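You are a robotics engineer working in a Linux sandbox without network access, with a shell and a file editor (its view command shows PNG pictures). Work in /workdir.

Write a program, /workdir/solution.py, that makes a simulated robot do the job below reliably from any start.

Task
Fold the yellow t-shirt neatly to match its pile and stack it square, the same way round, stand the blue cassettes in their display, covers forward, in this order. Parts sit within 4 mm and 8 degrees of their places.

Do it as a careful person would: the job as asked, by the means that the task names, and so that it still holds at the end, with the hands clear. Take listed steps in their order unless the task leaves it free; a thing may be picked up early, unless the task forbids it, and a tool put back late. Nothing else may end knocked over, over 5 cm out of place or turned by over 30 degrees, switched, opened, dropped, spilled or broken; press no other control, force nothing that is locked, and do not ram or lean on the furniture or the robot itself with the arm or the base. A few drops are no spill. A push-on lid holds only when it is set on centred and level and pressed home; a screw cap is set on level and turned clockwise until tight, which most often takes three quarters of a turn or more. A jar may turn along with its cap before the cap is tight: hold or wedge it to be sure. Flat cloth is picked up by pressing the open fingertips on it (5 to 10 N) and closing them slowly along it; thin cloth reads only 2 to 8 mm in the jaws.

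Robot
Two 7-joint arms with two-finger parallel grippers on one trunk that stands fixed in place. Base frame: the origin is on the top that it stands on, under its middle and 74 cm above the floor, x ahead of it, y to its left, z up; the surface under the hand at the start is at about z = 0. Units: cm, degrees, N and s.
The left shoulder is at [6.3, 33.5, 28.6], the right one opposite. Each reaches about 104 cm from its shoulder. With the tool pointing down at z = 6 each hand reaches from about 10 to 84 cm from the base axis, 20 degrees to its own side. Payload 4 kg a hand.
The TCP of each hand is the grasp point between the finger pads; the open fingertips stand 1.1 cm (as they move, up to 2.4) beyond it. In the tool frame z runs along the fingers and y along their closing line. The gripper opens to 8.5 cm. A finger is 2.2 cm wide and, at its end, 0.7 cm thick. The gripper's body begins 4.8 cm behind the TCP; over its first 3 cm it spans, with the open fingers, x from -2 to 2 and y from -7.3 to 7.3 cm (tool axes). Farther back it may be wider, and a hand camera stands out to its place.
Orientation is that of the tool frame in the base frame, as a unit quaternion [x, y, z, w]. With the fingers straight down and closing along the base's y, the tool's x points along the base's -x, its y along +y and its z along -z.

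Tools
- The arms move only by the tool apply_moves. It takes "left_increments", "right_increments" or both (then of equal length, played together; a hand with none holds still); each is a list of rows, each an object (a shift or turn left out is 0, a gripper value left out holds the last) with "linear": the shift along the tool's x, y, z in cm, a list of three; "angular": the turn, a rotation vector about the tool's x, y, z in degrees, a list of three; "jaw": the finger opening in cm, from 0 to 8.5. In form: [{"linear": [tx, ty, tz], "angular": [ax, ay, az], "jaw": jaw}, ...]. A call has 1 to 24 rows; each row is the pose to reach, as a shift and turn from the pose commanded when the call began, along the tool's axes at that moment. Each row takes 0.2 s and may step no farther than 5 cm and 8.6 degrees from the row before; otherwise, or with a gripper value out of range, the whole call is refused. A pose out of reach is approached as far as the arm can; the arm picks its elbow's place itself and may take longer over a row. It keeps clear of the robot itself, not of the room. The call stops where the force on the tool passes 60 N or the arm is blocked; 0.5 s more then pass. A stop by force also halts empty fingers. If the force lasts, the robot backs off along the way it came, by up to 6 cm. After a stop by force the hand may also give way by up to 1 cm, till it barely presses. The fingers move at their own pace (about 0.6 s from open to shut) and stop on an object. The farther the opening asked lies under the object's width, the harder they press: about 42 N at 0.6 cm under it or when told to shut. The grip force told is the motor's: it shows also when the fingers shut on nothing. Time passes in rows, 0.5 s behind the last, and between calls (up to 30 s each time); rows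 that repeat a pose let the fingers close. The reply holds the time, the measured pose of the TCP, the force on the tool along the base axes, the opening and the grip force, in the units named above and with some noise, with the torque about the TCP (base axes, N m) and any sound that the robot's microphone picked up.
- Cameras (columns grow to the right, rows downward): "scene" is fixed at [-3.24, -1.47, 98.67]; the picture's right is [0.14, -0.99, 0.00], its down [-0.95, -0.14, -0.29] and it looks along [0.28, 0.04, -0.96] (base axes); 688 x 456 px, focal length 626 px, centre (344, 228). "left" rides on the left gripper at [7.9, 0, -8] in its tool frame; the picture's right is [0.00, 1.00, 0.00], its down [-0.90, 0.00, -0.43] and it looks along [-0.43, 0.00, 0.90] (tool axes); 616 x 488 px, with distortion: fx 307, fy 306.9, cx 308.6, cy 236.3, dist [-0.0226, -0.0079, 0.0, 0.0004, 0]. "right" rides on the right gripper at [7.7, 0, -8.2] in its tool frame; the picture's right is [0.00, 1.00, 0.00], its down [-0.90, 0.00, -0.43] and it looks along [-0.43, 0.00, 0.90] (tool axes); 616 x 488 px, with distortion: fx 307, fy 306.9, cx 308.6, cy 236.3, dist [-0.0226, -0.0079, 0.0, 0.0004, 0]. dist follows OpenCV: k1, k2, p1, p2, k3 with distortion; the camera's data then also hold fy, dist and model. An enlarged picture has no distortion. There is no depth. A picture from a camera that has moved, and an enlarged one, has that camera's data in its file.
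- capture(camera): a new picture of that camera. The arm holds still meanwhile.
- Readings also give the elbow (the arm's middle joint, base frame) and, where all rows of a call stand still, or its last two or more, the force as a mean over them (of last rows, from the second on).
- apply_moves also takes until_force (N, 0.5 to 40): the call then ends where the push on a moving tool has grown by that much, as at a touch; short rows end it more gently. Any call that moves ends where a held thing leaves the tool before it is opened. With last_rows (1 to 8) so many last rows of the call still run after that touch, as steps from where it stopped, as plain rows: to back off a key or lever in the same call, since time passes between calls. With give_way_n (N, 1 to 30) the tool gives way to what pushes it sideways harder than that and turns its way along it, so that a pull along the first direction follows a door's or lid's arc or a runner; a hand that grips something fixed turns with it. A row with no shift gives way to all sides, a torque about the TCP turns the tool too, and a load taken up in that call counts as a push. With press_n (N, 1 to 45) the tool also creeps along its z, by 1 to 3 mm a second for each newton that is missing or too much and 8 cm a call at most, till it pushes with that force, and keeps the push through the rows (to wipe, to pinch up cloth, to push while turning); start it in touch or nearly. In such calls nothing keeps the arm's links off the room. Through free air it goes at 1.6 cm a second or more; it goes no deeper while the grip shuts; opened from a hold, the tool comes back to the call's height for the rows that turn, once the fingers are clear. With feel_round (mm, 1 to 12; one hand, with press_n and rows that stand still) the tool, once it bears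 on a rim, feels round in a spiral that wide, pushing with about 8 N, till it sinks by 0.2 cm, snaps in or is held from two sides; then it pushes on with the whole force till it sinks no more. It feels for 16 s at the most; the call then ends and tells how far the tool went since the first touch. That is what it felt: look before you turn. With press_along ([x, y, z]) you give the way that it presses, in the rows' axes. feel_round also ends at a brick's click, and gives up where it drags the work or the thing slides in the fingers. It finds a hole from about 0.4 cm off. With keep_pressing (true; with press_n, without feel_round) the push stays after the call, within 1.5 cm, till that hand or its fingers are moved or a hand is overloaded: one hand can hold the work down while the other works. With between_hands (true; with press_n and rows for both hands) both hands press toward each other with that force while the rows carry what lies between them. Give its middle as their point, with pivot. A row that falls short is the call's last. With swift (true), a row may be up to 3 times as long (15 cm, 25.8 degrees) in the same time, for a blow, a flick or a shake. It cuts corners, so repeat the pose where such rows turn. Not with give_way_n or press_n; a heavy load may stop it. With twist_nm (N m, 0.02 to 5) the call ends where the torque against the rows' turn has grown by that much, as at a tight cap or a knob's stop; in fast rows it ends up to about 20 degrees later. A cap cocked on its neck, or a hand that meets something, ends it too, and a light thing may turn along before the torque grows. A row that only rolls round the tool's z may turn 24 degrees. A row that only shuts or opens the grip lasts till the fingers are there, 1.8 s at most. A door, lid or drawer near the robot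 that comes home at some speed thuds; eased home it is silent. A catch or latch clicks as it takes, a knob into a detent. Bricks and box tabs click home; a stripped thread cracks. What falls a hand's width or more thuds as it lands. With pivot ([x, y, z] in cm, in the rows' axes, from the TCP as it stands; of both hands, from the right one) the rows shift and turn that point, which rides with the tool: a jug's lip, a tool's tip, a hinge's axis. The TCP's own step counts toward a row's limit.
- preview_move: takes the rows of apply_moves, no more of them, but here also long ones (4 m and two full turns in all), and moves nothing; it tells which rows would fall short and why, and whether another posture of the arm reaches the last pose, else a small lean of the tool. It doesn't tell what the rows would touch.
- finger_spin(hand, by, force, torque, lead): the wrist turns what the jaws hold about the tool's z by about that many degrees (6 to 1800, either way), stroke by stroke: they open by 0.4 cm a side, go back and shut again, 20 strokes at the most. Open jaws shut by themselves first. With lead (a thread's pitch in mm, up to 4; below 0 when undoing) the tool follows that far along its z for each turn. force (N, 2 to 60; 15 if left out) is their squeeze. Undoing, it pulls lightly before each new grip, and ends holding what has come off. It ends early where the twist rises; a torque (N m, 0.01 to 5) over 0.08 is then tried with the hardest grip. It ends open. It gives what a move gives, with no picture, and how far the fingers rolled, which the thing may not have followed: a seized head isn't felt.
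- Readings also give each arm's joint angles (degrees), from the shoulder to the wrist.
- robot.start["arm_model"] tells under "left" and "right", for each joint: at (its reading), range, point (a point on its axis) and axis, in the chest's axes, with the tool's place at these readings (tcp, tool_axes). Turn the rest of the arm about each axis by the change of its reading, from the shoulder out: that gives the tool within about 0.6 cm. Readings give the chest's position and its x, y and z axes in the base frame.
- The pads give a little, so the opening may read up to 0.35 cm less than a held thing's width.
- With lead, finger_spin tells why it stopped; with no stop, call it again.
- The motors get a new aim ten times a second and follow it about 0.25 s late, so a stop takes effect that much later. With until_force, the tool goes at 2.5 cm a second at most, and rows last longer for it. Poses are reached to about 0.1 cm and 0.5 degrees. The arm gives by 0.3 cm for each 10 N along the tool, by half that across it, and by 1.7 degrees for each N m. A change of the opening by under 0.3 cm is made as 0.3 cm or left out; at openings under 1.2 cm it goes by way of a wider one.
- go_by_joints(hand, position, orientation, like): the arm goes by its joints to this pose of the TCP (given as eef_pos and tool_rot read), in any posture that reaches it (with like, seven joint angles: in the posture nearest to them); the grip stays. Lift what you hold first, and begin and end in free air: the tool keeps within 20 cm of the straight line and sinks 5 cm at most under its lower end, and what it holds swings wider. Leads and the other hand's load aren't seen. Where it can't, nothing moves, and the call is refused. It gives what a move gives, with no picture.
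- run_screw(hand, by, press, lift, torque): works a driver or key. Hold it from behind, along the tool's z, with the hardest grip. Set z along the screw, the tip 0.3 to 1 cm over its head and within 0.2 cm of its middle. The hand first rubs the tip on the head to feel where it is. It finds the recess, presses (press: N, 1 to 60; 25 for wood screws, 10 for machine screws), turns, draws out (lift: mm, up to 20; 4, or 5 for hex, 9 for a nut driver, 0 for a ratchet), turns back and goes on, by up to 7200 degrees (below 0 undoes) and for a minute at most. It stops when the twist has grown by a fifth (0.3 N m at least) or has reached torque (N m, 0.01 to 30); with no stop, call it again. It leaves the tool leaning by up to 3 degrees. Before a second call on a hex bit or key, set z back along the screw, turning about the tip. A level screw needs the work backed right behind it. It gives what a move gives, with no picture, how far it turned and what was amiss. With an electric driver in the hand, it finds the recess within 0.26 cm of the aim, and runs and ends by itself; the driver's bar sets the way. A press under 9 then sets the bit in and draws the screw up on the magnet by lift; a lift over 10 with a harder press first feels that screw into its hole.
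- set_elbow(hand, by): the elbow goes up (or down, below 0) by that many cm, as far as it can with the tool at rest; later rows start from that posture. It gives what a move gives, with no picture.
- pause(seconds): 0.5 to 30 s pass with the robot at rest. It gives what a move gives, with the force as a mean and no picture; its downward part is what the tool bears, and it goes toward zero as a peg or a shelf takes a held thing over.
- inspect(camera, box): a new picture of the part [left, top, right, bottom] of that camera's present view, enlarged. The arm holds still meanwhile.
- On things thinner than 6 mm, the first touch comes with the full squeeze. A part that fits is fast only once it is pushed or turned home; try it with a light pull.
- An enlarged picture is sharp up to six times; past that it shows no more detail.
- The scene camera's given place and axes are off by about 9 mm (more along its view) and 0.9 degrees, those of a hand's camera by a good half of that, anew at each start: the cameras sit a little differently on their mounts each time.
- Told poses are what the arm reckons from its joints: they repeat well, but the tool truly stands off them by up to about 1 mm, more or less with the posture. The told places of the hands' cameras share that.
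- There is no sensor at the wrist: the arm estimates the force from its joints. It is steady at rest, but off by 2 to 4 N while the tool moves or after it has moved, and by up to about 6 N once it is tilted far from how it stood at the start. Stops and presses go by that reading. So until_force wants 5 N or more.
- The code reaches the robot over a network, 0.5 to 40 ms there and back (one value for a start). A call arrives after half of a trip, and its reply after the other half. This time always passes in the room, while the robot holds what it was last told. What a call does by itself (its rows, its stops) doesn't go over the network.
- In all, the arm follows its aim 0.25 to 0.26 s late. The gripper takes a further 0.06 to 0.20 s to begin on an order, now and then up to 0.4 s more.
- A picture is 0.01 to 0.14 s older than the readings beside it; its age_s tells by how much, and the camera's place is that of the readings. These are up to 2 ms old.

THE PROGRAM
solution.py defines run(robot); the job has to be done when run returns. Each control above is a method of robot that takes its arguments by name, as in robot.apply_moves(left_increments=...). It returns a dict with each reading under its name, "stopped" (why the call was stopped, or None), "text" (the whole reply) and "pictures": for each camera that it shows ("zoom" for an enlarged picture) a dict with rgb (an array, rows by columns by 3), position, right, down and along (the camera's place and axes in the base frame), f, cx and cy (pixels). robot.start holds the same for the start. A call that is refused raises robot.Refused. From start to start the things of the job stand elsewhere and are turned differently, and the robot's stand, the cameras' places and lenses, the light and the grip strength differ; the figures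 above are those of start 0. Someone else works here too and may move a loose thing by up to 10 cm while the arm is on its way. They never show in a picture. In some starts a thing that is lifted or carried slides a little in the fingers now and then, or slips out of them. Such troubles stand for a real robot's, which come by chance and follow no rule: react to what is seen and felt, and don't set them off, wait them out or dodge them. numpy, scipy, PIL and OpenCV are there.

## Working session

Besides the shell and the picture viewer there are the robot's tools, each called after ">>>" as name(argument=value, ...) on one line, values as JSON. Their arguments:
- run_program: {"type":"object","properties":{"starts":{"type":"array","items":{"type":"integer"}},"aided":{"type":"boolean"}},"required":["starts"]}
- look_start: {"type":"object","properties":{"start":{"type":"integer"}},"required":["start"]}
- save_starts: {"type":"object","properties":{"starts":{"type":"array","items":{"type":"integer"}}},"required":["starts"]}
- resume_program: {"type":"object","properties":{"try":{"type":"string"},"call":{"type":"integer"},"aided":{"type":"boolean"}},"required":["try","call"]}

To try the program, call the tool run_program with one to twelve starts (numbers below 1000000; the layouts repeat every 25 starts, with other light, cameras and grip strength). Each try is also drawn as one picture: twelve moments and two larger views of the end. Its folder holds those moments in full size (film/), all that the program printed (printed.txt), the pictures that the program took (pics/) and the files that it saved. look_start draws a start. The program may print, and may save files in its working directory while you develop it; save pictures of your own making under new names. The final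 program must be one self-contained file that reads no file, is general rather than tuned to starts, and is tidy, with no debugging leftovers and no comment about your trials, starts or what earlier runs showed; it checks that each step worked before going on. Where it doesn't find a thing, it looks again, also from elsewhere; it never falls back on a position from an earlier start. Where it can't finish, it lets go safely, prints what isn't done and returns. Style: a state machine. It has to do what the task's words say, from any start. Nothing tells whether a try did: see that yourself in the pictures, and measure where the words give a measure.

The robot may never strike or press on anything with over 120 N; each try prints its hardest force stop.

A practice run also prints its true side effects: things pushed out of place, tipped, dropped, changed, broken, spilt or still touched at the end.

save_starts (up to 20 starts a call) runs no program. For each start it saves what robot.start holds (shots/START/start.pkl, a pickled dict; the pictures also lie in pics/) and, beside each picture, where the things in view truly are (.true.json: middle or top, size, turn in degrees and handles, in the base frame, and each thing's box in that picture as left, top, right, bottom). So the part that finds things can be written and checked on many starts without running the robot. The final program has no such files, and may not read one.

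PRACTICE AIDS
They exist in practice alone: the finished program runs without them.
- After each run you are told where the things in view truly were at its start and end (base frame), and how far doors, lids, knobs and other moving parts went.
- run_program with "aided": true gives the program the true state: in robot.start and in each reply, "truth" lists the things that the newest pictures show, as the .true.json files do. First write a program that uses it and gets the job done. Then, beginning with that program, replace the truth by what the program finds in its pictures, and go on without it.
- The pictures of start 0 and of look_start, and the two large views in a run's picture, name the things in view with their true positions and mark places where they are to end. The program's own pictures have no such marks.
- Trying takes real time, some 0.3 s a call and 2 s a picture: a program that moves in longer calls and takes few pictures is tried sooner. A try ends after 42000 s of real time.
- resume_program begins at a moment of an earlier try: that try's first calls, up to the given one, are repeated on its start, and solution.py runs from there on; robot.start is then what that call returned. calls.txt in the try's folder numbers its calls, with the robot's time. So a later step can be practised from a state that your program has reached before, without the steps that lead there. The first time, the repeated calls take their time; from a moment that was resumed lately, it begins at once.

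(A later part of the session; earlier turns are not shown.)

```bash
cd /workdir/dev; cat cam.py tape.py
```

```text
# ---------------------------------------------------------------- pictures

TABLE_TINT = (-0.2, 0.08)       # log red / green and log green / blue of the table under white light
FINGER_SLOPE = 0.03             # the fingers fill a hand's picture below this slope from its axis


class Picture:
    """A hand camera's picture, undistorted and white-balanced; `mount` corrects the camera's told place."""

    def __init__(self, data, mount):
        self.lens = np.array([[data["f"], 0, data["cx"]], [0, data.get("fy", data["f"]), data["cy"]], [0, 0, 1.0]])
        self.rgb = cv2.undistort(np.ascontiguousarray(data["rgb"]), self.lens, np.array(data.get("dist", [0] * 5), float))
        self.told = np.eye(4)
        self.told[:3] = np.column_stack([data["right"], data["down"], data["along"], data["position"]])
        self.place = self.told @ mount
        self.grey = cv2.cvtColor(self.rgb, cv2.COLOR_RGB2GRAY).astype(np.float32)
        self.shade = np.log(cv2.GaussianBlur(self.grey, (0, 0), 0.7) + 20)
        red, green, blue = cv2.split(np.log(cv2.GaussianBlur(self.rgb, (0, 0), 0.8).astype(np.float32) + 8))
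        self.red, self.warm = red - green, green - blue
        table = (self.red < -0.03) & (self.warm > 0.03) & (green > 4.2)
        self.table_shade = np.median(self.shade[table]) if table.any() else 5.0
        if table.mean() > 0.01:
            self.red += TABLE_TINT[0] - np.median(self.red[table])
            self.warm += TABLE_TINT[1] - np.median(self.warm[table])
        self.clear = np.zeros(self.grey.shape, np.uint8)
        self.clear[8:int(data["cy"] + FINGER_SLOPE * data["f"]), 12:-12] = 1

    def matrix(self, thing, place=None):
        return self.lens @ (np.linalg.inv(self.place if place is None else place) @ thing)[:3]

    def pixels(self, thing, points, place=None):
        """Where points given in the frame `thing` show."""
        matrix = self.matrix(thing, place)
        seen = np.asarray(points, float) @ matrix[:, :3].T + matrix[:, 3]
        return seen[..., :2] / np.maximum(seen[..., 2:], 1e-2)

    def values(self, image, thing, points):
        return cv2.remap(image, self.pixels(thing, points)[None].astype(np.float32), None, cv2.INTER_LINEAR)[0]

    def covered(self, thing, corners):
        """The mask of the convex body with these corners."""
        hull = cv2.convexHull(np.clip(self.pixels(thing, corners), -3000, 3000).round().astype(np.int32))
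        return cv2.fillConvexPoly(np.zeros_like(self.clear), hull, 1)

    def on_level(self, pixel, z):
        """The point at which a pixel's ray comes to the height z."""
        ray = self.place[:3, :3] @ np.linalg.solve(self.lens, [*pixel, 1])
        return self.place[:3, 3] + ray * (z - self.place[2, 3]) / ray[2]

    def view(self, image, plane, half, cell):
        """The image laid on the x-y plane of a frame: rows go along x, columns along y."""
        rows, columns = 2 * np.round(np.divide(half, cell)).astype(int) + 1
        cells = np.array([[0, cell, -cell * (rows // 2)], [cell, 0, -cell * (columns // 2)], [0, 0, 0], [0, 0, 1]])
        return cv2.warpPerspective(image, self.matrix(plane) @ cells, (int(columns), int(rows)),
                                   flags=cv2.INTER_LINEAR | cv2.WARP_INVERSE_MAP)


Line = namedtuple("Line", "x y z half axis sign")       # a level edge; it gets brighter along sign * axis


def rectangle(x, y, z, half_x, half_y, sign):
    """The lines of a level rectangle that is brighter (1) or darker (-1) than what lies round it."""
    return ([Line(x + side * half_x, y, z, half_y * 0.85, 0, -side * sign) for side in (-1, 1)]
            + [Line(x, y + side * half_y, z, half_x * 0.85, 1, -side * sign) for side in (-1, 1)])


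def match(picture, lines, guess, half, cell):
    """The map of how well a pattern of lines fits the picture, slid up to `half` along the x and y of a guessed frame."""
    margin = np.array([max(abs(line[k]) + line.half * (line.axis != k) for line in lines) for k in (0, 1)]) + 2 * cell
    inner = np.round(np.divide(half, cell)).astype(int)
    weights = np.sqrt([line.half for line in lines])
    slopes, score = {}, 0
    for z in {line.z for line in lines}:
        view, clear = (picture.view(image, guess @ frame([0, 0, z]), half + margin, cell)
                       for image in (picture.shade, picture.clear))
        slope = [cv2.Sobel(view, -1, axis, 1 - axis) * clear for axis in (0, 1)]
        slopes[z] = slope / np.sqrt(slope[0] ** 2 + slope[1] ** 2 + 0.3)
    for line, weight in zip(lines, weights / weights.sum()):
        count = 2 * int(line.half / cell) + 1
        mean = cv2.blur(slopes[line.z][line.axis], (1, count) if line.axis else (count, 1))
        row, column = np.array(mean.shape) // 2 - inner + np.round(np.divide(line[:2], cell)).astype(int)
        score = score + weight * np.clip(line.sign * mean[row:, column:][:2 * inner[0] + 1, :2 * inner[1] + 1], -0.2, 1)
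    return score


def peaks(maps, guesses, cell, keep=1):
    """The `keep` best (score, frame) in the map of each guess, the best of all first."""
    found = []
    for score, guess in zip(maps, guesses):
        for _ in range(keep):
            peak = np.unravel_index(score.argmax(), score.shape)
            found.append((float(score[peak]), guess @ frame([*(peak - np.array(score.shape) // 2) * cell, 0])))
            cv2.circle(score, (int(peak[1]), int(peak[0])), int(1.5 / cell), -9, -1)
    return sorted(found, key=lambda pair: -pair[0])


def search(picture, lines, guesses, half, cell=0.15, keep=1):
    return peaks((match(picture, lines, guess, half, cell) for guess in guesses), guesses, cell, keep)


def edge_samples(lines):
    """Points along the lines, each with its line's direction and the way across it to the brighter side."""
    return np.array([(line[:3] + s * np.eye(3)[1 - line.axis], np.eye(3)[1 - line.axis], line.sign * np.eye(3)[line.axis])
                     for line in lines for s in np.linspace(-line.half, line.half, 6 + int(1.5 * line.half))])


def edges_near(picture, thing, samples, reach):
    """For each sample, the picture's edge within `reach` pixels: its place, its normal, whether there is one."""
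    points, along, across = samples.transpose(1, 0, 2)
    at = picture.pixels(thing, points)
    normal = (picture.pixels(thing, points + 0.1 * along) - at)[:, ::-1] * [1, -1]
    normal *= np.sign((normal * (picture.pixels(thing, points + 0.1 * across) - at)).sum(1, keepdims=True))
    normal /= np.linalg.norm(normal, axis=1, keepdims=True) + 1e-9
    steps = np.arange(-reach - 1, reach + 1.1, 0.5)
    grid = at[:, None] + steps[:, None] * normal[:, None]
    profile = np.mean([cv2.remap(picture.grey, (grid + side * normal[:, None, ::-1] * [1, -1]).astype(np.float32), None,
                                 cv2.INTER_LINEAR) for side in (-1, 0, 1)], axis=0)
    slope = profile[:, 3:] - profile[:, :-3]
    peak = slope[:, 1:-1].argmax(axis=1) + 1
    before, top, after = (slope[np.arange(len(at)), peak + k] for k in (-1, 0, 1))
    there = (top > 0.05 * (profile.mean(axis=1) + 20)) & (top >= before) & (top >= after)
    offset = steps[peak] + 0.75 + 0.25 * (before - after) / np.minimum(before - 2 * top + after, -1e-6)
    return at + offset[:, None] * normal, normal, there & (picture.values(picture.clear, thing, points) > 0)


def fit_edges(views, thing, slack, mount_slack=np.zeros(6), reaches=(4, 3, 2, 2)):
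    """Moves a thing, by about `slack` along and about its own axes, till its edges lie on those of the pictures.
    A view is a picture, the samples of the edges, and where the thing seems to be in it.
    Returns the thing's frame, the camera's mount, and the share of the samples in sight that met an edge."""
    pictures, samples, seeming = zip(*views)
    slack = np.concatenate([slack, mount_slack])
    free = np.flatnonzero(slack)
    mount = np.linalg.inv(pictures[0].told) @ pictures[0].place
    values = np.zeros(len(free))

    def solution(values):
        change = np.zeros(12)
        change[free] = values * slack[free]
        return thing @ shifted(change[:6]), mount @ shifted(change[6:])

    def misses(values):
        moved, mounted = solution(values)
        return np.concatenate([((p.pixels(moved, s[there, 0], p.told @ mounted) - at[there]) * normal[there]).sum(1)
                               for p, s, (at, normal, there) in zip(pictures, samples, edges)] + [0.3 * values])

    for reach in reaches:
        edges = [edges_near(*view, reach) for view in zip(pictures, seeming, samples)]
        values = least_squares(misses, values, loss="soft_l1" if reach == reaches[0] else "cauchy",
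                               f_scale=0.5, max_nfev=15).x
        moved, mounted = solution(values)
        seeming = [p.place @ np.linalg.inv(p.told @ mounted) @ moved for p in pictures]
    in_sight = sum(p.values(p.clear, where, s[:, 0]).sum() for p, where, s in zip(pictures, seeming, samples))
    return moved, mounted, (abs(misses(values)[:-len(free)]) < 0.9).sum() / max(in_sight, 12)


def fit(picture, samples, thing, slack, reaches=(4, 3, 2, 2)):
    """The same in one picture: the thing's frame and the share met."""
    return fit_edges([(picture, samples, thing)], thing, slack, reaches=reaches)[::2]


# ---------------------------------------------------------------- the stand and the cassettes
# The stand's frame lies on the table under its middle, with x toward its front. A cassette's frame
# lies in its middle, with y toward its cover and z toward its spine.

BOARD_TOP = 0.9
POCKETS = [(6.3 - 4.2 * k, 3.05 + 1.61 * k) for k in range(4)]      # x of the middle, z of the rim
POCKET_HALF, POCKET_DEPTH = (0.98, 5.59), 1.55
STAND_HALF = np.array([8.4, 6.4])
STAND_CORNERS = [(x + dx, y, top) for x, z in POCKETS for dx in (-2.1, 2.1) for y in (-6.4, 6.4) for top in (BOARD_TOP, z)]
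CASSETTE_HALF = np.array([5.45, 0.85, 3.5])
CASSETTE_CORNERS = np.array(list(itertools.product((-1, 1), repeat=3))) * CASSETTE_HALF
LABEL_HALF = (5.16, 0.70)
LABEL_LINES = rectangle(0, 0, 3.5, *LABEL_HALF, 1)
STRIPE_LINES = [Line(0, 0.405, 3.5, 4.6, 1, -1), Line(0, 0.578, 3.5, 4.6, 1, 1)]
FAR_SPINE, NEAR_SPINE = edge_samples(LABEL_LINES[:3]), edge_samples(LABEL_LINES[:3] + STRIPE_LINES)
TURNED = frame([0, 0, 0], 180)
GRIP_DEPTH, GRIP_LEAN = 2.8, 8      # of the fingertips under a cassette's spine; of the hand along it
LEFT_AZIMUTH = -55              # the way in which the left arm reaches to the display


def seat(pocket):
    """The frame of a cassette that stands in a pocket, in the stand's frame."""
    x, rim = POCKETS[pocket]
    return frame([x, 0, rim - POCKET_DEPTH + CASSETTE_HALF[2]], -90)


def entry(side):
    """The way into a pocket, in the seat's frame: one end dips and feels across for the pocket,
    slides up to the pocket's end, and then the other end comes down."""
    way = [(0.45, 0.35, -0.5, 7), (0.45, 0.35, 0, 7), (0.45, 0.35, 0.2, 7), (0.45, 0.2, 0.22, 7), (0.45, 0.07, 0.24, 7),
           (0.45, -0.07, 0.26, 7), (0.45, -0.2, 0.28, 7), (0.45, -0.35, 0.3, 7), (0.45, -0.35, 0.32, 7), (0.45, -0.1, 0.4, 7),
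           (0.45, 0.1, 0.5, 7), (0.2, 0.1, 0.6, 7), (-0.15, 0, 0.7, 7), (-0.15, 0, 0.75, 7), (-0.2, 0, 0.85, 5),
           (-0.2, 0, 1, 2.5), (0.05, 0, 1.1, 0), (0.22, 0, 1.15, 0), (0.08, 0, 1.2, 0)]
    corner = CASSETTE_HALF * [1, 0, 1]
    return [frame(np.array([along, side * across, POCKET_DEPTH - depth]) - corner, 0, -tilt) @ frame(corner)
            for along, across, depth, tilt in way]


def stand_lines(filled):
    """The rims of the empty pockets and the labels in the filled ones."""
    return [line for k, (x, rim) in enumerate(POCKETS) for line in (
        rectangle(x, 0, seat(k)[2, 3] + CASSETTE_HALF[2], *LABEL_HALF[::-1], 1) if k in filled
        else rectangle(x, 0, rim, *POCKET_HALF, -1))]


def wood(picture):
    return ((abs(picture.red - 0.23) < 0.15) & (abs(picture.warm - 0.1) < 0.17)).astype(np.uint8)


def find_stand(picture, filled, heights=(0,)):
    """The stand's frame as it seems in one picture, or None."""
    brown = cv2.morphologyEx(wood(picture) & (picture.shade > 3.7), cv2.MORPH_OPEN, np.ones((3, 3), np.uint8)) & picture.clear
    count, parts, sizes, _ = cv2.connectedComponentsWithStats(cv2.dilate(brown, np.ones((25, 25), np.uint8)))
    if count < 2:
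        return None
    brown &= parts == 1 + sizes[1:, cv2.CC_STAT_AREA].argmax()
    x, y, _ = picture.on_level(np.argwhere(brown).mean(axis=0)[::-1], 5.0)
    lines = stand_lines(filled)
    found = search(picture, lines, [frame([x, y, z], yaw) for yaw in range(-48, 49, 4) for z in heights], (7, 6), keep=3)
    _, stand = max(found[:30], key=lambda pair: pair[0] - 1.5 * (
        brown > picture.covered(pair[1], STAND_CORNERS)).sum() / brown.sum())
    stand, met = fit(picture, edge_samples(lines), stand, [1, 1, 1, 1, 1, 2] if len(heights) > 1 else [1, 1, 0.1, 0, 0, 2])
    return stand if met > 0.5 else None


def pocket_empty(picture, stand, pocket):
    x, rim = POCKETS[pocket]
    met = fit(picture, edge_samples(rectangle(x, 0, rim, *POCKET_HALF, -1)), stand, [0.05, 0.05, 0, 0, 0, 0], (2,))[1]
    note('empty', met)
    return met > 0.5


def stands_in(place, cassette):
    return (abs(difference(place, cassette)) < [0.6, 0.7, 0.35, 5, 3, 5]).all()


def along_spine(y):
    return [(x, y, CASSETTE_HALF[2]) for x in np.linspace(-4.8, 4.8, 20)]


def facing(picture, cassette):
    """The cassette's frame, turned if need be so that the label's blue stripe lies on the side of y."""
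    sides = [np.median(picture.values(picture.warm, cassette, along_spine(y))) for y in (-0.5, 0.5)]
    return cassette if sides[1] <= sides[0] else cassette @ TURNED


def far_spine(picture, guess, height_slack):
    """The frame of a level cassette seen from afar near the guess, or None: a white label in a dark border."""
    cassette, met = fit(picture, FAR_SPINE, facing(picture, guess), [1, 1, height_slack, 0, 0, 2], (4, 3, 2))
    margin, border = ([picture.values(picture.shade, cassette, along_spine(y)) for y in ys]
                      for ys in ((-0.6, -0.5, -0.4), (-0.9, -0.8)))
    margin, border = np.max(margin, axis=0), np.min(border, axis=0)
    white = (np.percentile(margin, 15) > picture.table_shade and np.percentile(margin - border, 15) > 0.08
             and -0.19 < np.median(picture.values(picture.red, cassette, along_spine(-0.4))) < 0.08)
    note('far', round(met, 2), white, difference(guess, cassette))
    return cassette if met > 0.86 and white and norm(difference(guess, cassette)[:3]) < 1.5 else None


def find_spines(picture, known):
    """The frames of the cassettes that stand upright on the board or the table, apart from the known ones."""
    x, y, _ = picture.on_level((picture.lens[0, 2], picture.lens[1, 2] / 2), 7.5)
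    guesses = [frame([x, y, floor + CASSETTE_HALF[2]], yaw) for yaw in range(-90, 90, 3) for floor in (BOARD_TOP, 0)]
    found = []
    for score, guess in search(picture, LABEL_LINES, guesses, (28, 28), 0.18, keep=5):
        if score > 0.6 and all((abs(difference(other, guess)[:2]) > [8, 1.5]).any() for other in known + found):
            cassette = far_spine(picture, guess, 0.5)
            found += [] if cassette is None else [cassette]
    return found


def near_spine(picture, guess, half, turns=(np.eye(4),)):
    """The frame of a cassette seen from close by within `half` of the guess, perhaps tipped toward one end; or None."""
    clear = picture.clear
    picture.clear = clear | picture.covered(guess, CASSETTE_CORNERS[1::2] * [1.4, 1.5, 1])
    guesses = [guess @ frame([0, 0, z], yaw, pitch) for z in np.arange(-half[2], half[2] + 0.01, 0.25)
               for yaw in (-2, 0, 2) for pitch in range(-15, 16, 3)]
    fits = [fit(picture, NEAR_SPINE, cassette @ turn, [1, 0.5, 1, 0, 5, 1], (5, 4, 3, 2))
            for _, cassette in search(picture, LABEL_LINES, guesses, half[:2], 0.1)[:5] for turn in turns]
    picture.clear = clear
    cassette, met = max(fits, key=lambda pair: pair[1])
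    note('spine', round(met, 2), difference(guess, cassette))
    return cassette if met > 0.8 and (abs(difference(guess, cassette)[:3]) < np.add(half, 0.7)).all() else None


def levelled(thing):
    return frame([*thing[:2, 3], 0], heading(thing[:2, 0]))


def spine_grip(cassette):
    """The hand pose that holds a cassette by its faces from the spine's side."""
    grips = [frame_pose(cassette @ turn @ frame([0, 0, CASSETTE_HALF[2] - GRIP_DEPTH], 0, -GRIP_LEAN), LEFT_AZIMUTH)
             for turn in (np.eye(4), TURNED)]
    return grips[0] if abs(grips[0][3] - LEFT_AZIMUTH) < 150 else grips[1]


def in_jaws(held):
    """A cassette's frame in the hand's, as the flat jaws force it: midway between them and parallel to them."""
    along = held[:3, 0] * [1, 0, 1] / norm(held[[0, 2], 0])
    across = np.array([0, np.sign(held[1, 1]), 0])
    squared = frame(held[:3, 3] * [1, 0, 1])
    squared[:3, :3] = np.column_stack([along, across, np.cross(along, across)])
    return squared


# ---------------------------------------------------------------- fallen cassettes
# A fallen cassette's frame has z up and y across its narrower side. Its spine lies at -y when it is flat,
# and at x when it stands on end.

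FLAT, ON_END, ON_EDGE = (5.45, 3.5, 0.85), (3.5, 0.85, 5.45), (5.45, 0.85, 3.5)     # its half sizes
LABEL_SHADE = -0.45             # a label is brighter than this beside the table, the case is darker
FALL_AREA = (31, -12, 2), (19, 36)
HAND_OUTLINE = [(x, y, 0) for x in (-3, 0, 3) for y in (-7.6, 0, 7.6)] + [(10.5, y, 0) for y in (-3, 3)]

Fallen = namedtuple("Fallen", "frame half")


def dark_patch(pictures, middle, half):
    """The place of the patch with a cassette's colour that lies farthest to the left, or None."""
    dark = seen = 0
    for picture in pictures:
        case = (picture.shade < picture.table_shade - 0.3) & (picture.warm - 0.12 < picture.red) & (picture.red < 0.1)
        dark = dark + picture.view(case * picture.clear, frame(middle), half, 0.5)
        seen = seen + picture.view(picture.clear, frame(middle), half, 0.5)
    share = cv2.GaussianBlur((dark / np.maximum(seen, 1)).astype(np.float32), (0, 0), 3)
    tops = np.argwhere((share == cv2.dilate(share, np.ones((7, 7)))) & (share > 0.3))
    return np.array(middle[:2]) + 0.5 * (tops[tops[:, 1].argmax()] - np.array(share.shape) // 2) if len(tops) else None


def silhouette(picture, box, half):
    """The level edges along which a dark box borders on its background in the picture."""
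    eye = difference(box, picture.place)
    return [line._replace(z=half[2] * np.sign(line.sign * (line[line.axis] - eye[line.axis])))
            for line in rectangle(0, 0, 0, *half[:2], -1)]


def face_shade(pictures, box, half, side):
    """How bright the face of a box is toward which `side` points; undecided if no picture shows it."""
    points = np.where(side, side, list(itertools.product(np.linspace(-0.7, 0.7, 5), repeat=3))) * half
    shades = [np.percentile(picture.values(picture.shade, box, points), 70) - picture.table_shade for picture in pictures
              for eye in [difference(box, picture.place)[:3] - np.multiply(side, half)]
              if eye @ side > 0.2 * norm(eye) and picture.values(picture.clear, box, points).mean() > 0.8]
    note('shade', side, np.array(shades))
    return min(shades, default=LABEL_SHADE)


def find_fallen(pictures, place):
    """The cassette near that place, in whichever posture, or None."""
    fits = []
    for half, roll in ((FLAT, 0), (FLAT, 20), (FLAT, -20), (ON_END, 0), (ON_EDGE, 0)):
        guesses = [frame([*place, half[2] + 0.5 + 0.06 * abs(roll)], yaw, 0, roll) for yaw in range(-90, 90, 5)]
        maps = (sum(match(picture, silhouette(picture, guess, half), guess, (6, 6), 0.3) for picture in pictures) for guess in guesses)
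        for score, guess in peaks(maps, guesses, 0.3)[:3]:
            views = [(picture, edge_samples(silhouette(picture, guess, half)), guess) for picture in pictures]
            box, _, met = fit_edges(views, guess, [1, 1, 1] + [8 if half == FLAT else 1] * 2 + [3], reaches=(8, 6, 4, 3, 2))
            note('  fit', half, roll, round(score / len(pictures), 2), round(met, 2), difference(np.eye(4), box))
            fits.append((met, half, box))
    met, half, box = max(fits, key=lambda fitted: fitted[0])
    side = np.array((0, -1, 0) if half == FLAT else (1, 0, 0))
    if face_shade(pictures, box, half, side) < face_shade(pictures, box, half, -side):
        box = box @ TURNED
    note('fallen', round(met, 2), half, difference(np.eye(4), box))
    return Fallen(box, half) if met > 0.6 else None


def gap(stand, place):
    """The shortest way from the stand's outline to a place."""
    inside = local(stand, place[:2])
    return stand[:2, :2] @ (inside - np.clip(inside, -STAND_HALF, STAND_HALF))
```

```bash
cd /workdir/dev; cat job1.py
```

```text
    # ---- handling cloth

    def holds_cloth(self, hand):
        return LAYERS[1] < self.arms.width(hand) < 2.2

    def half_span(self):
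        return norm(self.arms.at["left"][:2] - self.arms.at["right"][:2]) / 2

    def check_hold(self, hands):
        if not all(self.holds_cloth(hand) for hand in hands):
            raise Trouble("a hand does not hold the cloth")

    def pinch(self, goals, opening=4, layers=1):
        """Presses the open fingertips on the cloth and shuts them along it. A hand that catches too few layers
        tries again, wider. Returns how deep a pleat the fingers have gathered."""
        goals = {hand: leaned(hand, goal, unit(goal[3]))[0] for hand, goal in goals.items()}
        ways = {}
        for hand, goal in goals.items():
            risen, lead = up(self.arms.at[hand], max(0, 18 - self.arms.at[hand][2])), 0.7 if hand == "left" else 0.15
            ways[hand] = [risen, risen + (up(goal, 17) - risen) * np.repeat([lead, 0.7], 3), up(goal, 17), up(goal, hover(opening))]
        self.move(ways, jaw=opening)
        short = list(goals)
        for jaw, force in ((opening, 7), (opening + 0.8, 9.5), (opening + 1.4, 6)):
            if jaw > opening:
                self.arms.play({hand: [(up(goals[hand], hover(jaw)), jaw)] * 4 for hand in short})
            jaws = [None] * 7 + list(np.arange(jaw - 1.1, 0.5, -1.05)) + [0, 0]
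            self.arms.play({hand: [(self.arms.at[hand], width) for width in jaws] for hand in short}, press_n=force)
            if layers > 1:
                self.arms.play({hand: [(up(goals[hand], 1.2), 0)] * 2 for hand in short})
            note('layers', layers, jaw, [self.arms.width(hand) for hand in goals])
            short = [hand for hand in short if not LAYERS[layers] < self.arms.width(hand) < 2.2]
            if not short:
                break
        self.check_hold(goals)
        return jaw / 2

    def carry(self, *stops, **options):
        self.move(paths(*stops), **options)
        self.check_hold(stops[0])

    def tauten(self, stop):
        """Draws the hands apart till the cloth is taut, at most to that stop. Returns the half span."""
        taut = not self.arms.go(paths(stop), 0.3, until_force=5)
        self.check_hold(HANDS)
        note('span', 2 * self.half_span(), taut)
        return self.half_span() - 0.7 * taut

    def lay(self, *stops, step=3.6, onward=(0, 0)):
        """Trails the cloth along the stops and lets go at the last one.
        The open fingers go `onward` as they rise, which brushes the pinched edge flat."""
        rows = self.arms.rows(paths(*stops), step)
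        ends = {hand: row[-1][0] for hand, row in rows.items()}
        brushed = {hand: end + [*onward, 1.5, 0, 0, 0] for hand, end in ends.items()}
        away = self.arms.rows({hand: [stop, up(stop, 6)] for hand, stop in brushed.items()}, [1.8, 3.5], ends)
        if not self.arms.play({hand: rows[hand] + [(end, None), (end, 2.5)] + away[hand] for hand, end in ends.items()}):
            raise Trouble(self.arms.reading["stopped"] or "a hand fell short of its goal")

    def withdraw(self):
        """Takes the right hand out of the view, while the left one rises."""
        left, right = (self.arms.at[hand] for hand in HANDS)
        self.arms.go({"left": [up(left, max(0, 22 - left[2])), pose(0.5 * (left[:2] + (34, 24)), max(left[2], 34), left[3] / 2)],
                      "right": [up(right, max(0, 20 - right[2])), WAITING]}, jaw=4)

    def trailing(self, hand, end):
        """The stops at which one hand lets the shirt hang free, and then trails it out with its lowest corner last."""
        at = self.arms.at[hand]
        return [{hand: stop} for stop in (up(at, max(0, 40 - at[2])), pose((46, 33), 56, -20), pose(end[:2], end[2], -35))]

    def lay_out(self, hand):
        """Lays the shirt that hangs from one hand out on the table."""
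        self.ends, self.diagonal, self.survey = [], False, self.survey_shirt
        self.lay(*self.trailing(hand, (21, 5, 4)))
        self.ends = [self.arms.at[hand][:2]]

    def see_shirt(self, extent=TABLE_MAP):
        """Maps the shirt on the table, from as many views as that takes."""
        pictures, cloth = [], None
        pile = [(x, y, z) for x in (-1.5, self.pile.length + 1.5) for y in (-11, 11) for z in (0, PILE_TOP + 0.5)]
        for view in SHIRT_VIEWS:
            picture = self.look(*view)
            picture.clear &= 1 - picture.covered(self.pile.frame, pile)
            pictures.append(picture)
            cloth = see_cloth(pictures, *extent)
            if cloth and cloth.whole:
                break
        if cloth is None:
            raise Trouble("the t-shirt is not to be seen")
        self.pictures, self.cloth = pictures, cloth
        return cloth

    def see_pile(self, height):
        """Maps the pile from straight above its middle."""
        for place in ([] if self.pile is None else [on(self.pile.frame, self.pile.length / 2, 0)]) + PILE_VIEWS:
            for _ in range(3):
                cloth = see_cloth([self.look((*place, height), 48, 0)], (*place, height), (20, 18))
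                if cloth is None:
                    break
                middle = (cloth.outline.min(axis=0) + cloth.outline.max(axis=0)) / 2
                if cloth.whole and norm(middle - place) < 4 and find_packet(cloth):
                    return cloth
                place = middle
        raise Trouble("the pile is not to be seen")

    def let_go(self):
        """After a trouble: takes each hand to its own side, lays down what is still held, and looks again."""
        self.recovery, at = self.let_fall, self.arms.at
        holding = [hand for hand in HANDS if self.holds_cloth(hand) and at[hand][2] > 4]
        holding = holding[:1] if at["right"][1] > 25 else holding[-1:]
        self.arms.play({hand: [(at[hand], None if hand in holding else 4)] * 2 for hand in HANDS})
        self.arms.go({hand: [up(at[hand], np.clip(20 - at[hand][2], 0, 10)), (HOLDING if hand in holding else ASIDE)[hand]]
                      for hand in HANDS})
        for hand in holding:
            self.lay_out(hand)
        self.recovery = self.let_go
        return self.survey

    def let_fall(self):
        """When the shirt cannot be laid out: opens both hands where they are, and starts from a fresh posture."""
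        self.recovery = self.let_go
        self.arms.play({hand: [(self.arms.at[hand], 4)] * 2 for hand in HANDS})
        self.square_up()
        return self.survey_shirt

    # ---- the t-shirt

    def survey_pile(self):
        self.pile = find_packet(self.see_pile(PILE_TOP - 1.5))
        note('pile', difference(np.eye(4), self.pile.frame)[[0, 1, 5]], np.array(self.pile[1:]))
        return self.survey_shirt

    def survey_shirt(self):
        """Sees how far the shirt is spread, and picks the step that takes it further."""
        self.survey = self.survey_shirt
        self.withdraw()
        cloth = self.see_shirt()
        self.panel = body = fit_panel(cloth, heading(SPREAD[:2, 0]), 21)
        note('body', difference(np.eye(4), body.frame)[[0, 1, 5]], np.array(body[1:]), area(within(body.frame, cloth.printed, 18, 37, 10)))
        if (abs(body.width - BODY_WIDTH) < 2 and body.flaw < 1.5 and body.length > BODY_LENGTH - 2.5
                and (abs(difference(SPREAD, body.frame)) < [5, 7, 1, 1, 1, 20]).all()):
            self.face = area(within(body.frame, cloth.printed, 18, 37, 10)) > 20
            if self.face:
                return self.fold_first_side
        else:
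            self.panel = find_hem(cloth, self.ends)
            self.face = self.panel and face_up(cloth, self.panel.frame)
        if self.panel and self.spreadings < 3:
            note('panel', self.face, difference(np.eye(4), self.panel.frame)[[0, 1, 5]], self.panel.width)
            if self.hem_grips(self.face):
                return self.spread_shirt
            if self.hem_grips(not self.face):
                return self.turn_shirt
        return self.open_shirt

    def open_shirt(self):
        """Takes the shirt by two far corners. The cuffs are the corners of the heap that lie farthest apart. Failing that,
        any corner and the one that hangs lowest from it span a diagonal; and when the shirt has hung from that,
        the cuffs are the corner that hung lowest and the end farther from it."""
        cloth, fresh = see_cloth(self.pictures, *WORK_AREA), not self.visits["stretch_shirt"]
        if cloth is None:
            raise Trouble("the t-shirt is out of reach")
        first = min(far_pair(cloth), key=lambda corner: corner.place[1]) if fresh else lowest_corner(cloth, self.ends)
        ends, diagonal = self.ends, self.diagonal
        self.ends, self.diagonal, self.by_cuffs, self.spreadings = [], False, fresh or diagonal, 0
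        note('open', fresh, diagonal, first.place, ends)
        cam = nearest_turn(first.outward, -20 if first.place[1] > 0 else 90, 180)
        grips = {"right": pose(first.place - 1.7 * unit(first.outward), 0, cam)}
        if diagonal:
            end = max(ends, key=lambda place: norm(place - first.place))
            second = min(some_corners(cloth), key=lambda corner: norm(corner.place - end) + 0.03 * corner.angle)
        else:
            self.reach(ASIDE["left"])
            self.pinch(grips)
            drag = [{"right": pose(first.place, 4, cam)}, {"right": pose((38, 0), 9, -50)}]
            self.carry(*(drag if fresh else self.trailing("right", (18, 0, 28))), step=3.5)
            second, grips = lowest_corner(self.see_shirt(WORK_AREA), [self.arms.at["right"][:2]]), {}
        note('second', second.place)
        self.pinch(grips | {"left": pose(second.place - 1.7 * unit(second.outward), 0, -22)})
        return self.stretch_shirt

    def stretch_shirt(self):
        """Stretches the shirt between the hands and lays it down: by its cuffs so that it bares its hem,
        by a diagonal so that both ends stay on the table."""
        middle, line = np.array([30, 5]), 165
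        self.carry({"left": up(self.arms.at["left"], 12), "right": pose((42, 0), 14, -35)},
                   both(middle, line, np.clip(self.half_span() + 2, 14, 20), 32))
        half = self.tauten(both(middle, line, 24.3, 32))
        if self.by_cuffs:
            way = [(middle + far * unit(73), span, z) for far, span, z in ((8, half, 25), (18, half - 1.5, 16), (26, 19, 8), (30, 16, 2.5))]
        else:
            way = [((31, 13), 20, 25), ((33, 22), 17, 16), ((34, 29.5), 14.5, 8), ((34, 34.5), 13, 2.5)]
        stops = [both(place, line, min(half, span), z) for place, span, z in way]
        self.lay(*stops)
        self.ends, self.diagonal = [stop[:2] for stop in stops[-1].values()], not self.by_cuffs and half > 19
        return self.survey_shirt

    def hem_grips(self, face):
        """The middle, line and half span of the grips on the hem of a shirt with that face on top, such that spreading
        it brings the print on top; None if they are out of reach."""
        hem, half = self.panel.frame, self.panel.width / 2 - 0.8
        line = nearest_turn(heading(hem[:2, 0]) + (90 if face else -90), 80)
        places = np.array([on(hem, 0.8, y) for y in np.linspace(-half, half, 60)])
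        places = places[(places[:, 0] < LAST_X) & (np.linalg.norm(places - SHOULDER["left"][:2], axis=1) > 8)]
        if len(places) < 50 or not -35 < line < 195 or places[:, 1].min() < -7 or hem[1, 3] > 25:
            return None
        middle, half = places.mean(axis=0), norm(places[-1] - places[0]) / 2
        return (middle, line, half) if norm(middle - half * unit(line) - SHOULDER["left"][:2]) > 18 else None

    def lift_hem(self, face):
        """Lifts the shirt by the corners of its hem and draws the hem straight. Returns its line and half span."""
        middle, line, half = self.hem_grips(face)
        self.ends, self.diagonal = [], False
        self.pinch(face_to_face(middle, line, half, 0))
        middle, slack = np.clip(on(self.panel.frame, 6, 0), (22, 10), (48, 24)), (BODY_WIDTH - 1 - self.panel.width) / 2
        self.carry(face_to_face(middle, line, half, 22))
        return line, self.tauten(face_to_face(middle, line, half + min(slack, 1.2), 22)) if slack > 0.4 else half

    def turn_shirt(self):
        """Lays the shirt across the table, where either hand reaches either corner of its hem."""
        (line, half), across = self.lift_hem(not self.face), 170
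        self.carry(face_to_face((36, 20), (line + across) / 2, half, 40), face_to_face((36, 31), across - 5, half, 41))
        self.lay(*(face_to_face(place, across, half - slack, z, (0, -lean))
                   for place, slack, z, lean in (((35, 29), 0, 29, 0), ((32.5, 10), 0, 5, 15), ((32, 5), 0.5, 0.8, 22))),
                 onward=(0, -2))
        return self.survey_shirt

    def spread_shirt(self):
        """Drags the shirt in over the table's edge by its hem, with the print on top."""
        self.spreadings += 1
        (line, half), square = self.lift_hem(self.face), heading(SPREAD[:2, 1])
        self.carry(face_to_face((39, 17), 0.65 * line + 0.35 * square, half, 38),
                   face_to_face((45, 19), 0.3 * line + 0.7 * square, half, 42),
                   *(face_to_face((x, 18), 92, half, z) for x, z in ((55, 40), (58, 22))))
        self.lay(*(face_to_face(on(SPREAD, way, 0), square, half - slack, z, (-lean, 0))
                   for way, slack, z, lean in ((36, 0, 6, 0), (12, 0, 3, 0), (2, 0, 2, 22), (0, 0.5, 0.8, 26))),
                 onward=-3 * SPREAD[:2, 0])
        return self.survey_shirt

    def fold_first_side(self):
        """Lifts the shirt along the line of its right fold, and drags it in over the table's edge with that side under.
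        The pleat at the shoulder settles farther out than the one at the hem, so it is pinched farther in."""
        body = self.panel.frame
        shoulder = min(38.6, (LAST_X - 1 - on(body, 0, -7.1)[0]) / body[0, 0])
        fold, half = fold_line(on(body, 2.6, -8.3), on(body, shoulder, -7.1))
        line, y = heading(fold[:2, 0]) + 180, STRIP[1, 3] - 2.6 - half
        self.pinch(face_to_face(on(fold, 0, 0), line, half, 0), 5, 2)
        self.carry(face_to_face(on(fold, 0, 7), line, half, 14), face_to_face(on(fold, 3, 14), line - 5, half, 30),
                   face_to_face((48, y), 125, half, 31), face_to_face((57, y), 90, half, 29), face_to_face((57, y), 90, half, 19))
        self.lay(*(face_to_face((x, y), 90, half - slack, z, (-lean, 0))
                   for x, slack, z, lean in ((46, 0, 16, 0), (38, 0, 11, 0), (27.3, 0, 4, 20), (23.3, 0.3, 0.8, 28))),
                 onward=(-3, 0))
        return self.survey_strip

    def survey_strip(self):
        """Measures the shirt after a fold along its length, and picks the next fold if this one is sound."""
        self.survey = self.survey_strip
        self.withdraw()
        cloth = self.see_shirt()
        strip = fit_panel(cloth, heading(STRIP[:2, 0]), 20)
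        narrow = strip.width < FOLDED_WIDTH + 3
        self.panel = strip = fit_panel(cloth, heading(STRIP[:2, 0]), 39) if narrow else strip
        right, left = np.percentile(local(strip.frame, cloth.outline)[:, 1], (0, 100)) * [-1, 1] - strip.width / 2
        note('strip', difference(np.eye(4), strip.frame)[[0, 1, 5]], np.array([*strip[1:], right, left]),
             np.median(local(strip.frame, cloth.printed), axis=0), sides(cloth, strip.frame, [3, 12, 22, 32, 38]).round(1).tolist())
        if (max(strip.flaw, right, left * narrow) > 2.5 or abs(strip.length - BODY_LENGTH) > 3
                or not FOLDED_WIDTH - 2.5 < strip.width < BODY_WIDTH - 4):
            return self.open_shirt
        return self.stack_shirt if narrow else self.fold_second_side

    def fold_second_side(self):
        """Lifts the shirt along the line of its left fold, measured from the first, and lays it back with that side under."""
        strip = self.panel.frame
        hem, shoulder = (np.median(sides(self.cloth, strip, np.arange(5) + begin)[0]) for begin in (3, 33))
        fold, half = fold_line(on(strip, 2.6, hem + FOLDED_WIDTH), on(strip, 39, shoulder + FOLDED_WIDTH - 1.3))
        line, outward = heading(fold[:2, 0]) + 180, fold[:2, 1]
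        self.pinch(face_to_face(on(fold, 0, 0), line, half, 0), 5, 2)
        self.lay(*(face_to_face(on(fold, 0, way), line, half - slack, z, lean * outward) for way, slack, z, lean in (
            (-4, 0, 7, 0), (-13, 0, 14, 0), (-17, 0, 14.5, 0), (-12, 0, 11.5, 0), (-5, 0, 5, 20), (0.3, 0.3, 1, 28))),
            step=3, onward=3 * outward)
        return self.survey_strip

    def stack_shirt(self):
        """Lifts the strip across its middle, so that it doubles, and lays it on the pile with the collar on top."""
        self.pile = find_packet(self.see_pile(PILE_TOP - 1.5))
        cross = self.panel.frame @ frame([self.panel.length - FOLDED_LENGTH, 0, 0])
        half, cams, inward = max(6.4, self.panel.width / 2 - 2), (-180, -180), (0, 22)
        line, pile = nearest_turn(heading(cross[:2, 0]) - 90, 180), self.pile.frame
        across, away = nearest_turn(heading(pile[:2, 0]) - 90, 90), -pile[:2, 0]
        pleat = self.pinch(both(on(cross, 0, 0), line, half, 0, cams, inward=(0, 17)), 7, 4)
        self.carry(both(on(cross, 0, 0), line, half, 14, cams, inward=(0, 17)),
                   both(on(cross, -6, 0), line - 5, half, 30, cams, inward=(0, 17)),
                   both((28, 42), (line + across) / 2, half, 31, cams, (-12, 0), (0, 18)),
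                   both(on(pile, 24.5, 0), across, half, 29, cams, -27 * away, inward))
        self.survey = self.survey_stack
        room = on(pile, pleat, half)[0] - 12 * unit(across)[0] - SHOULDER["left"][0] - 15.5     # for the right wrist
        tilt = np.clip(math.degrees(room / WRIST_TO_TIP), 0, 30)
        self.lay(*(both(on(pile, way, 0), across, half, PILE_TOP + z, cams, lean * away, inward) for way, z, lean in (
            (24, FOLDED_LENGTH + 1.2 - pleat, -27), (pleat + 11.2, 11.5, tilt / 3 - 13), (pleat + 3.2, 4.4, tilt - 10),
            (pleat + 0.4, 1.7, tilt))), step=3, onward=(pleat + 1) * away)
        return self.survey_stack

    def survey_stack(self):
        """Checks that the stack keeps to the outline that the pile had, with the print in the middle."""
        self.withdraw()
        cloth = self.see_pile(PILE_TOP + 0.8)
        middle = self.pile.frame @ frame([self.pile.length / 2, 0, 0])
        beyond = abs(local(middle, cloth.outline)).max(axis=0) - np.array([self.pile.length, self.pile.width]) / 2
        along, across = np.median(local(middle, cloth.printed), axis=0)
        note('stack', np.percentile(local(middle, cloth.outline), (0, 100), axis=0).T.ravel(), beyond, along, across)
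        if beyond.max() > 2.7 or along > -4 or abs(across) > 2.5:
            return self.unstack_shirt
        self.undone.pop(0)
        self.square_up()
        self.recovery = self.put_down
        return self.survey_cassettes

    def unstack_shirt(self):
        """Takes the shirt off the pile again, by its shoulder."""
        self.square_up()
        self.pinch({"left": pose(on(self.pile.frame, self.pile.length - 6, 5), PILE_TOP + 1.5, 0)})
        self.lay_out("left")
        return self.survey_shirt
```

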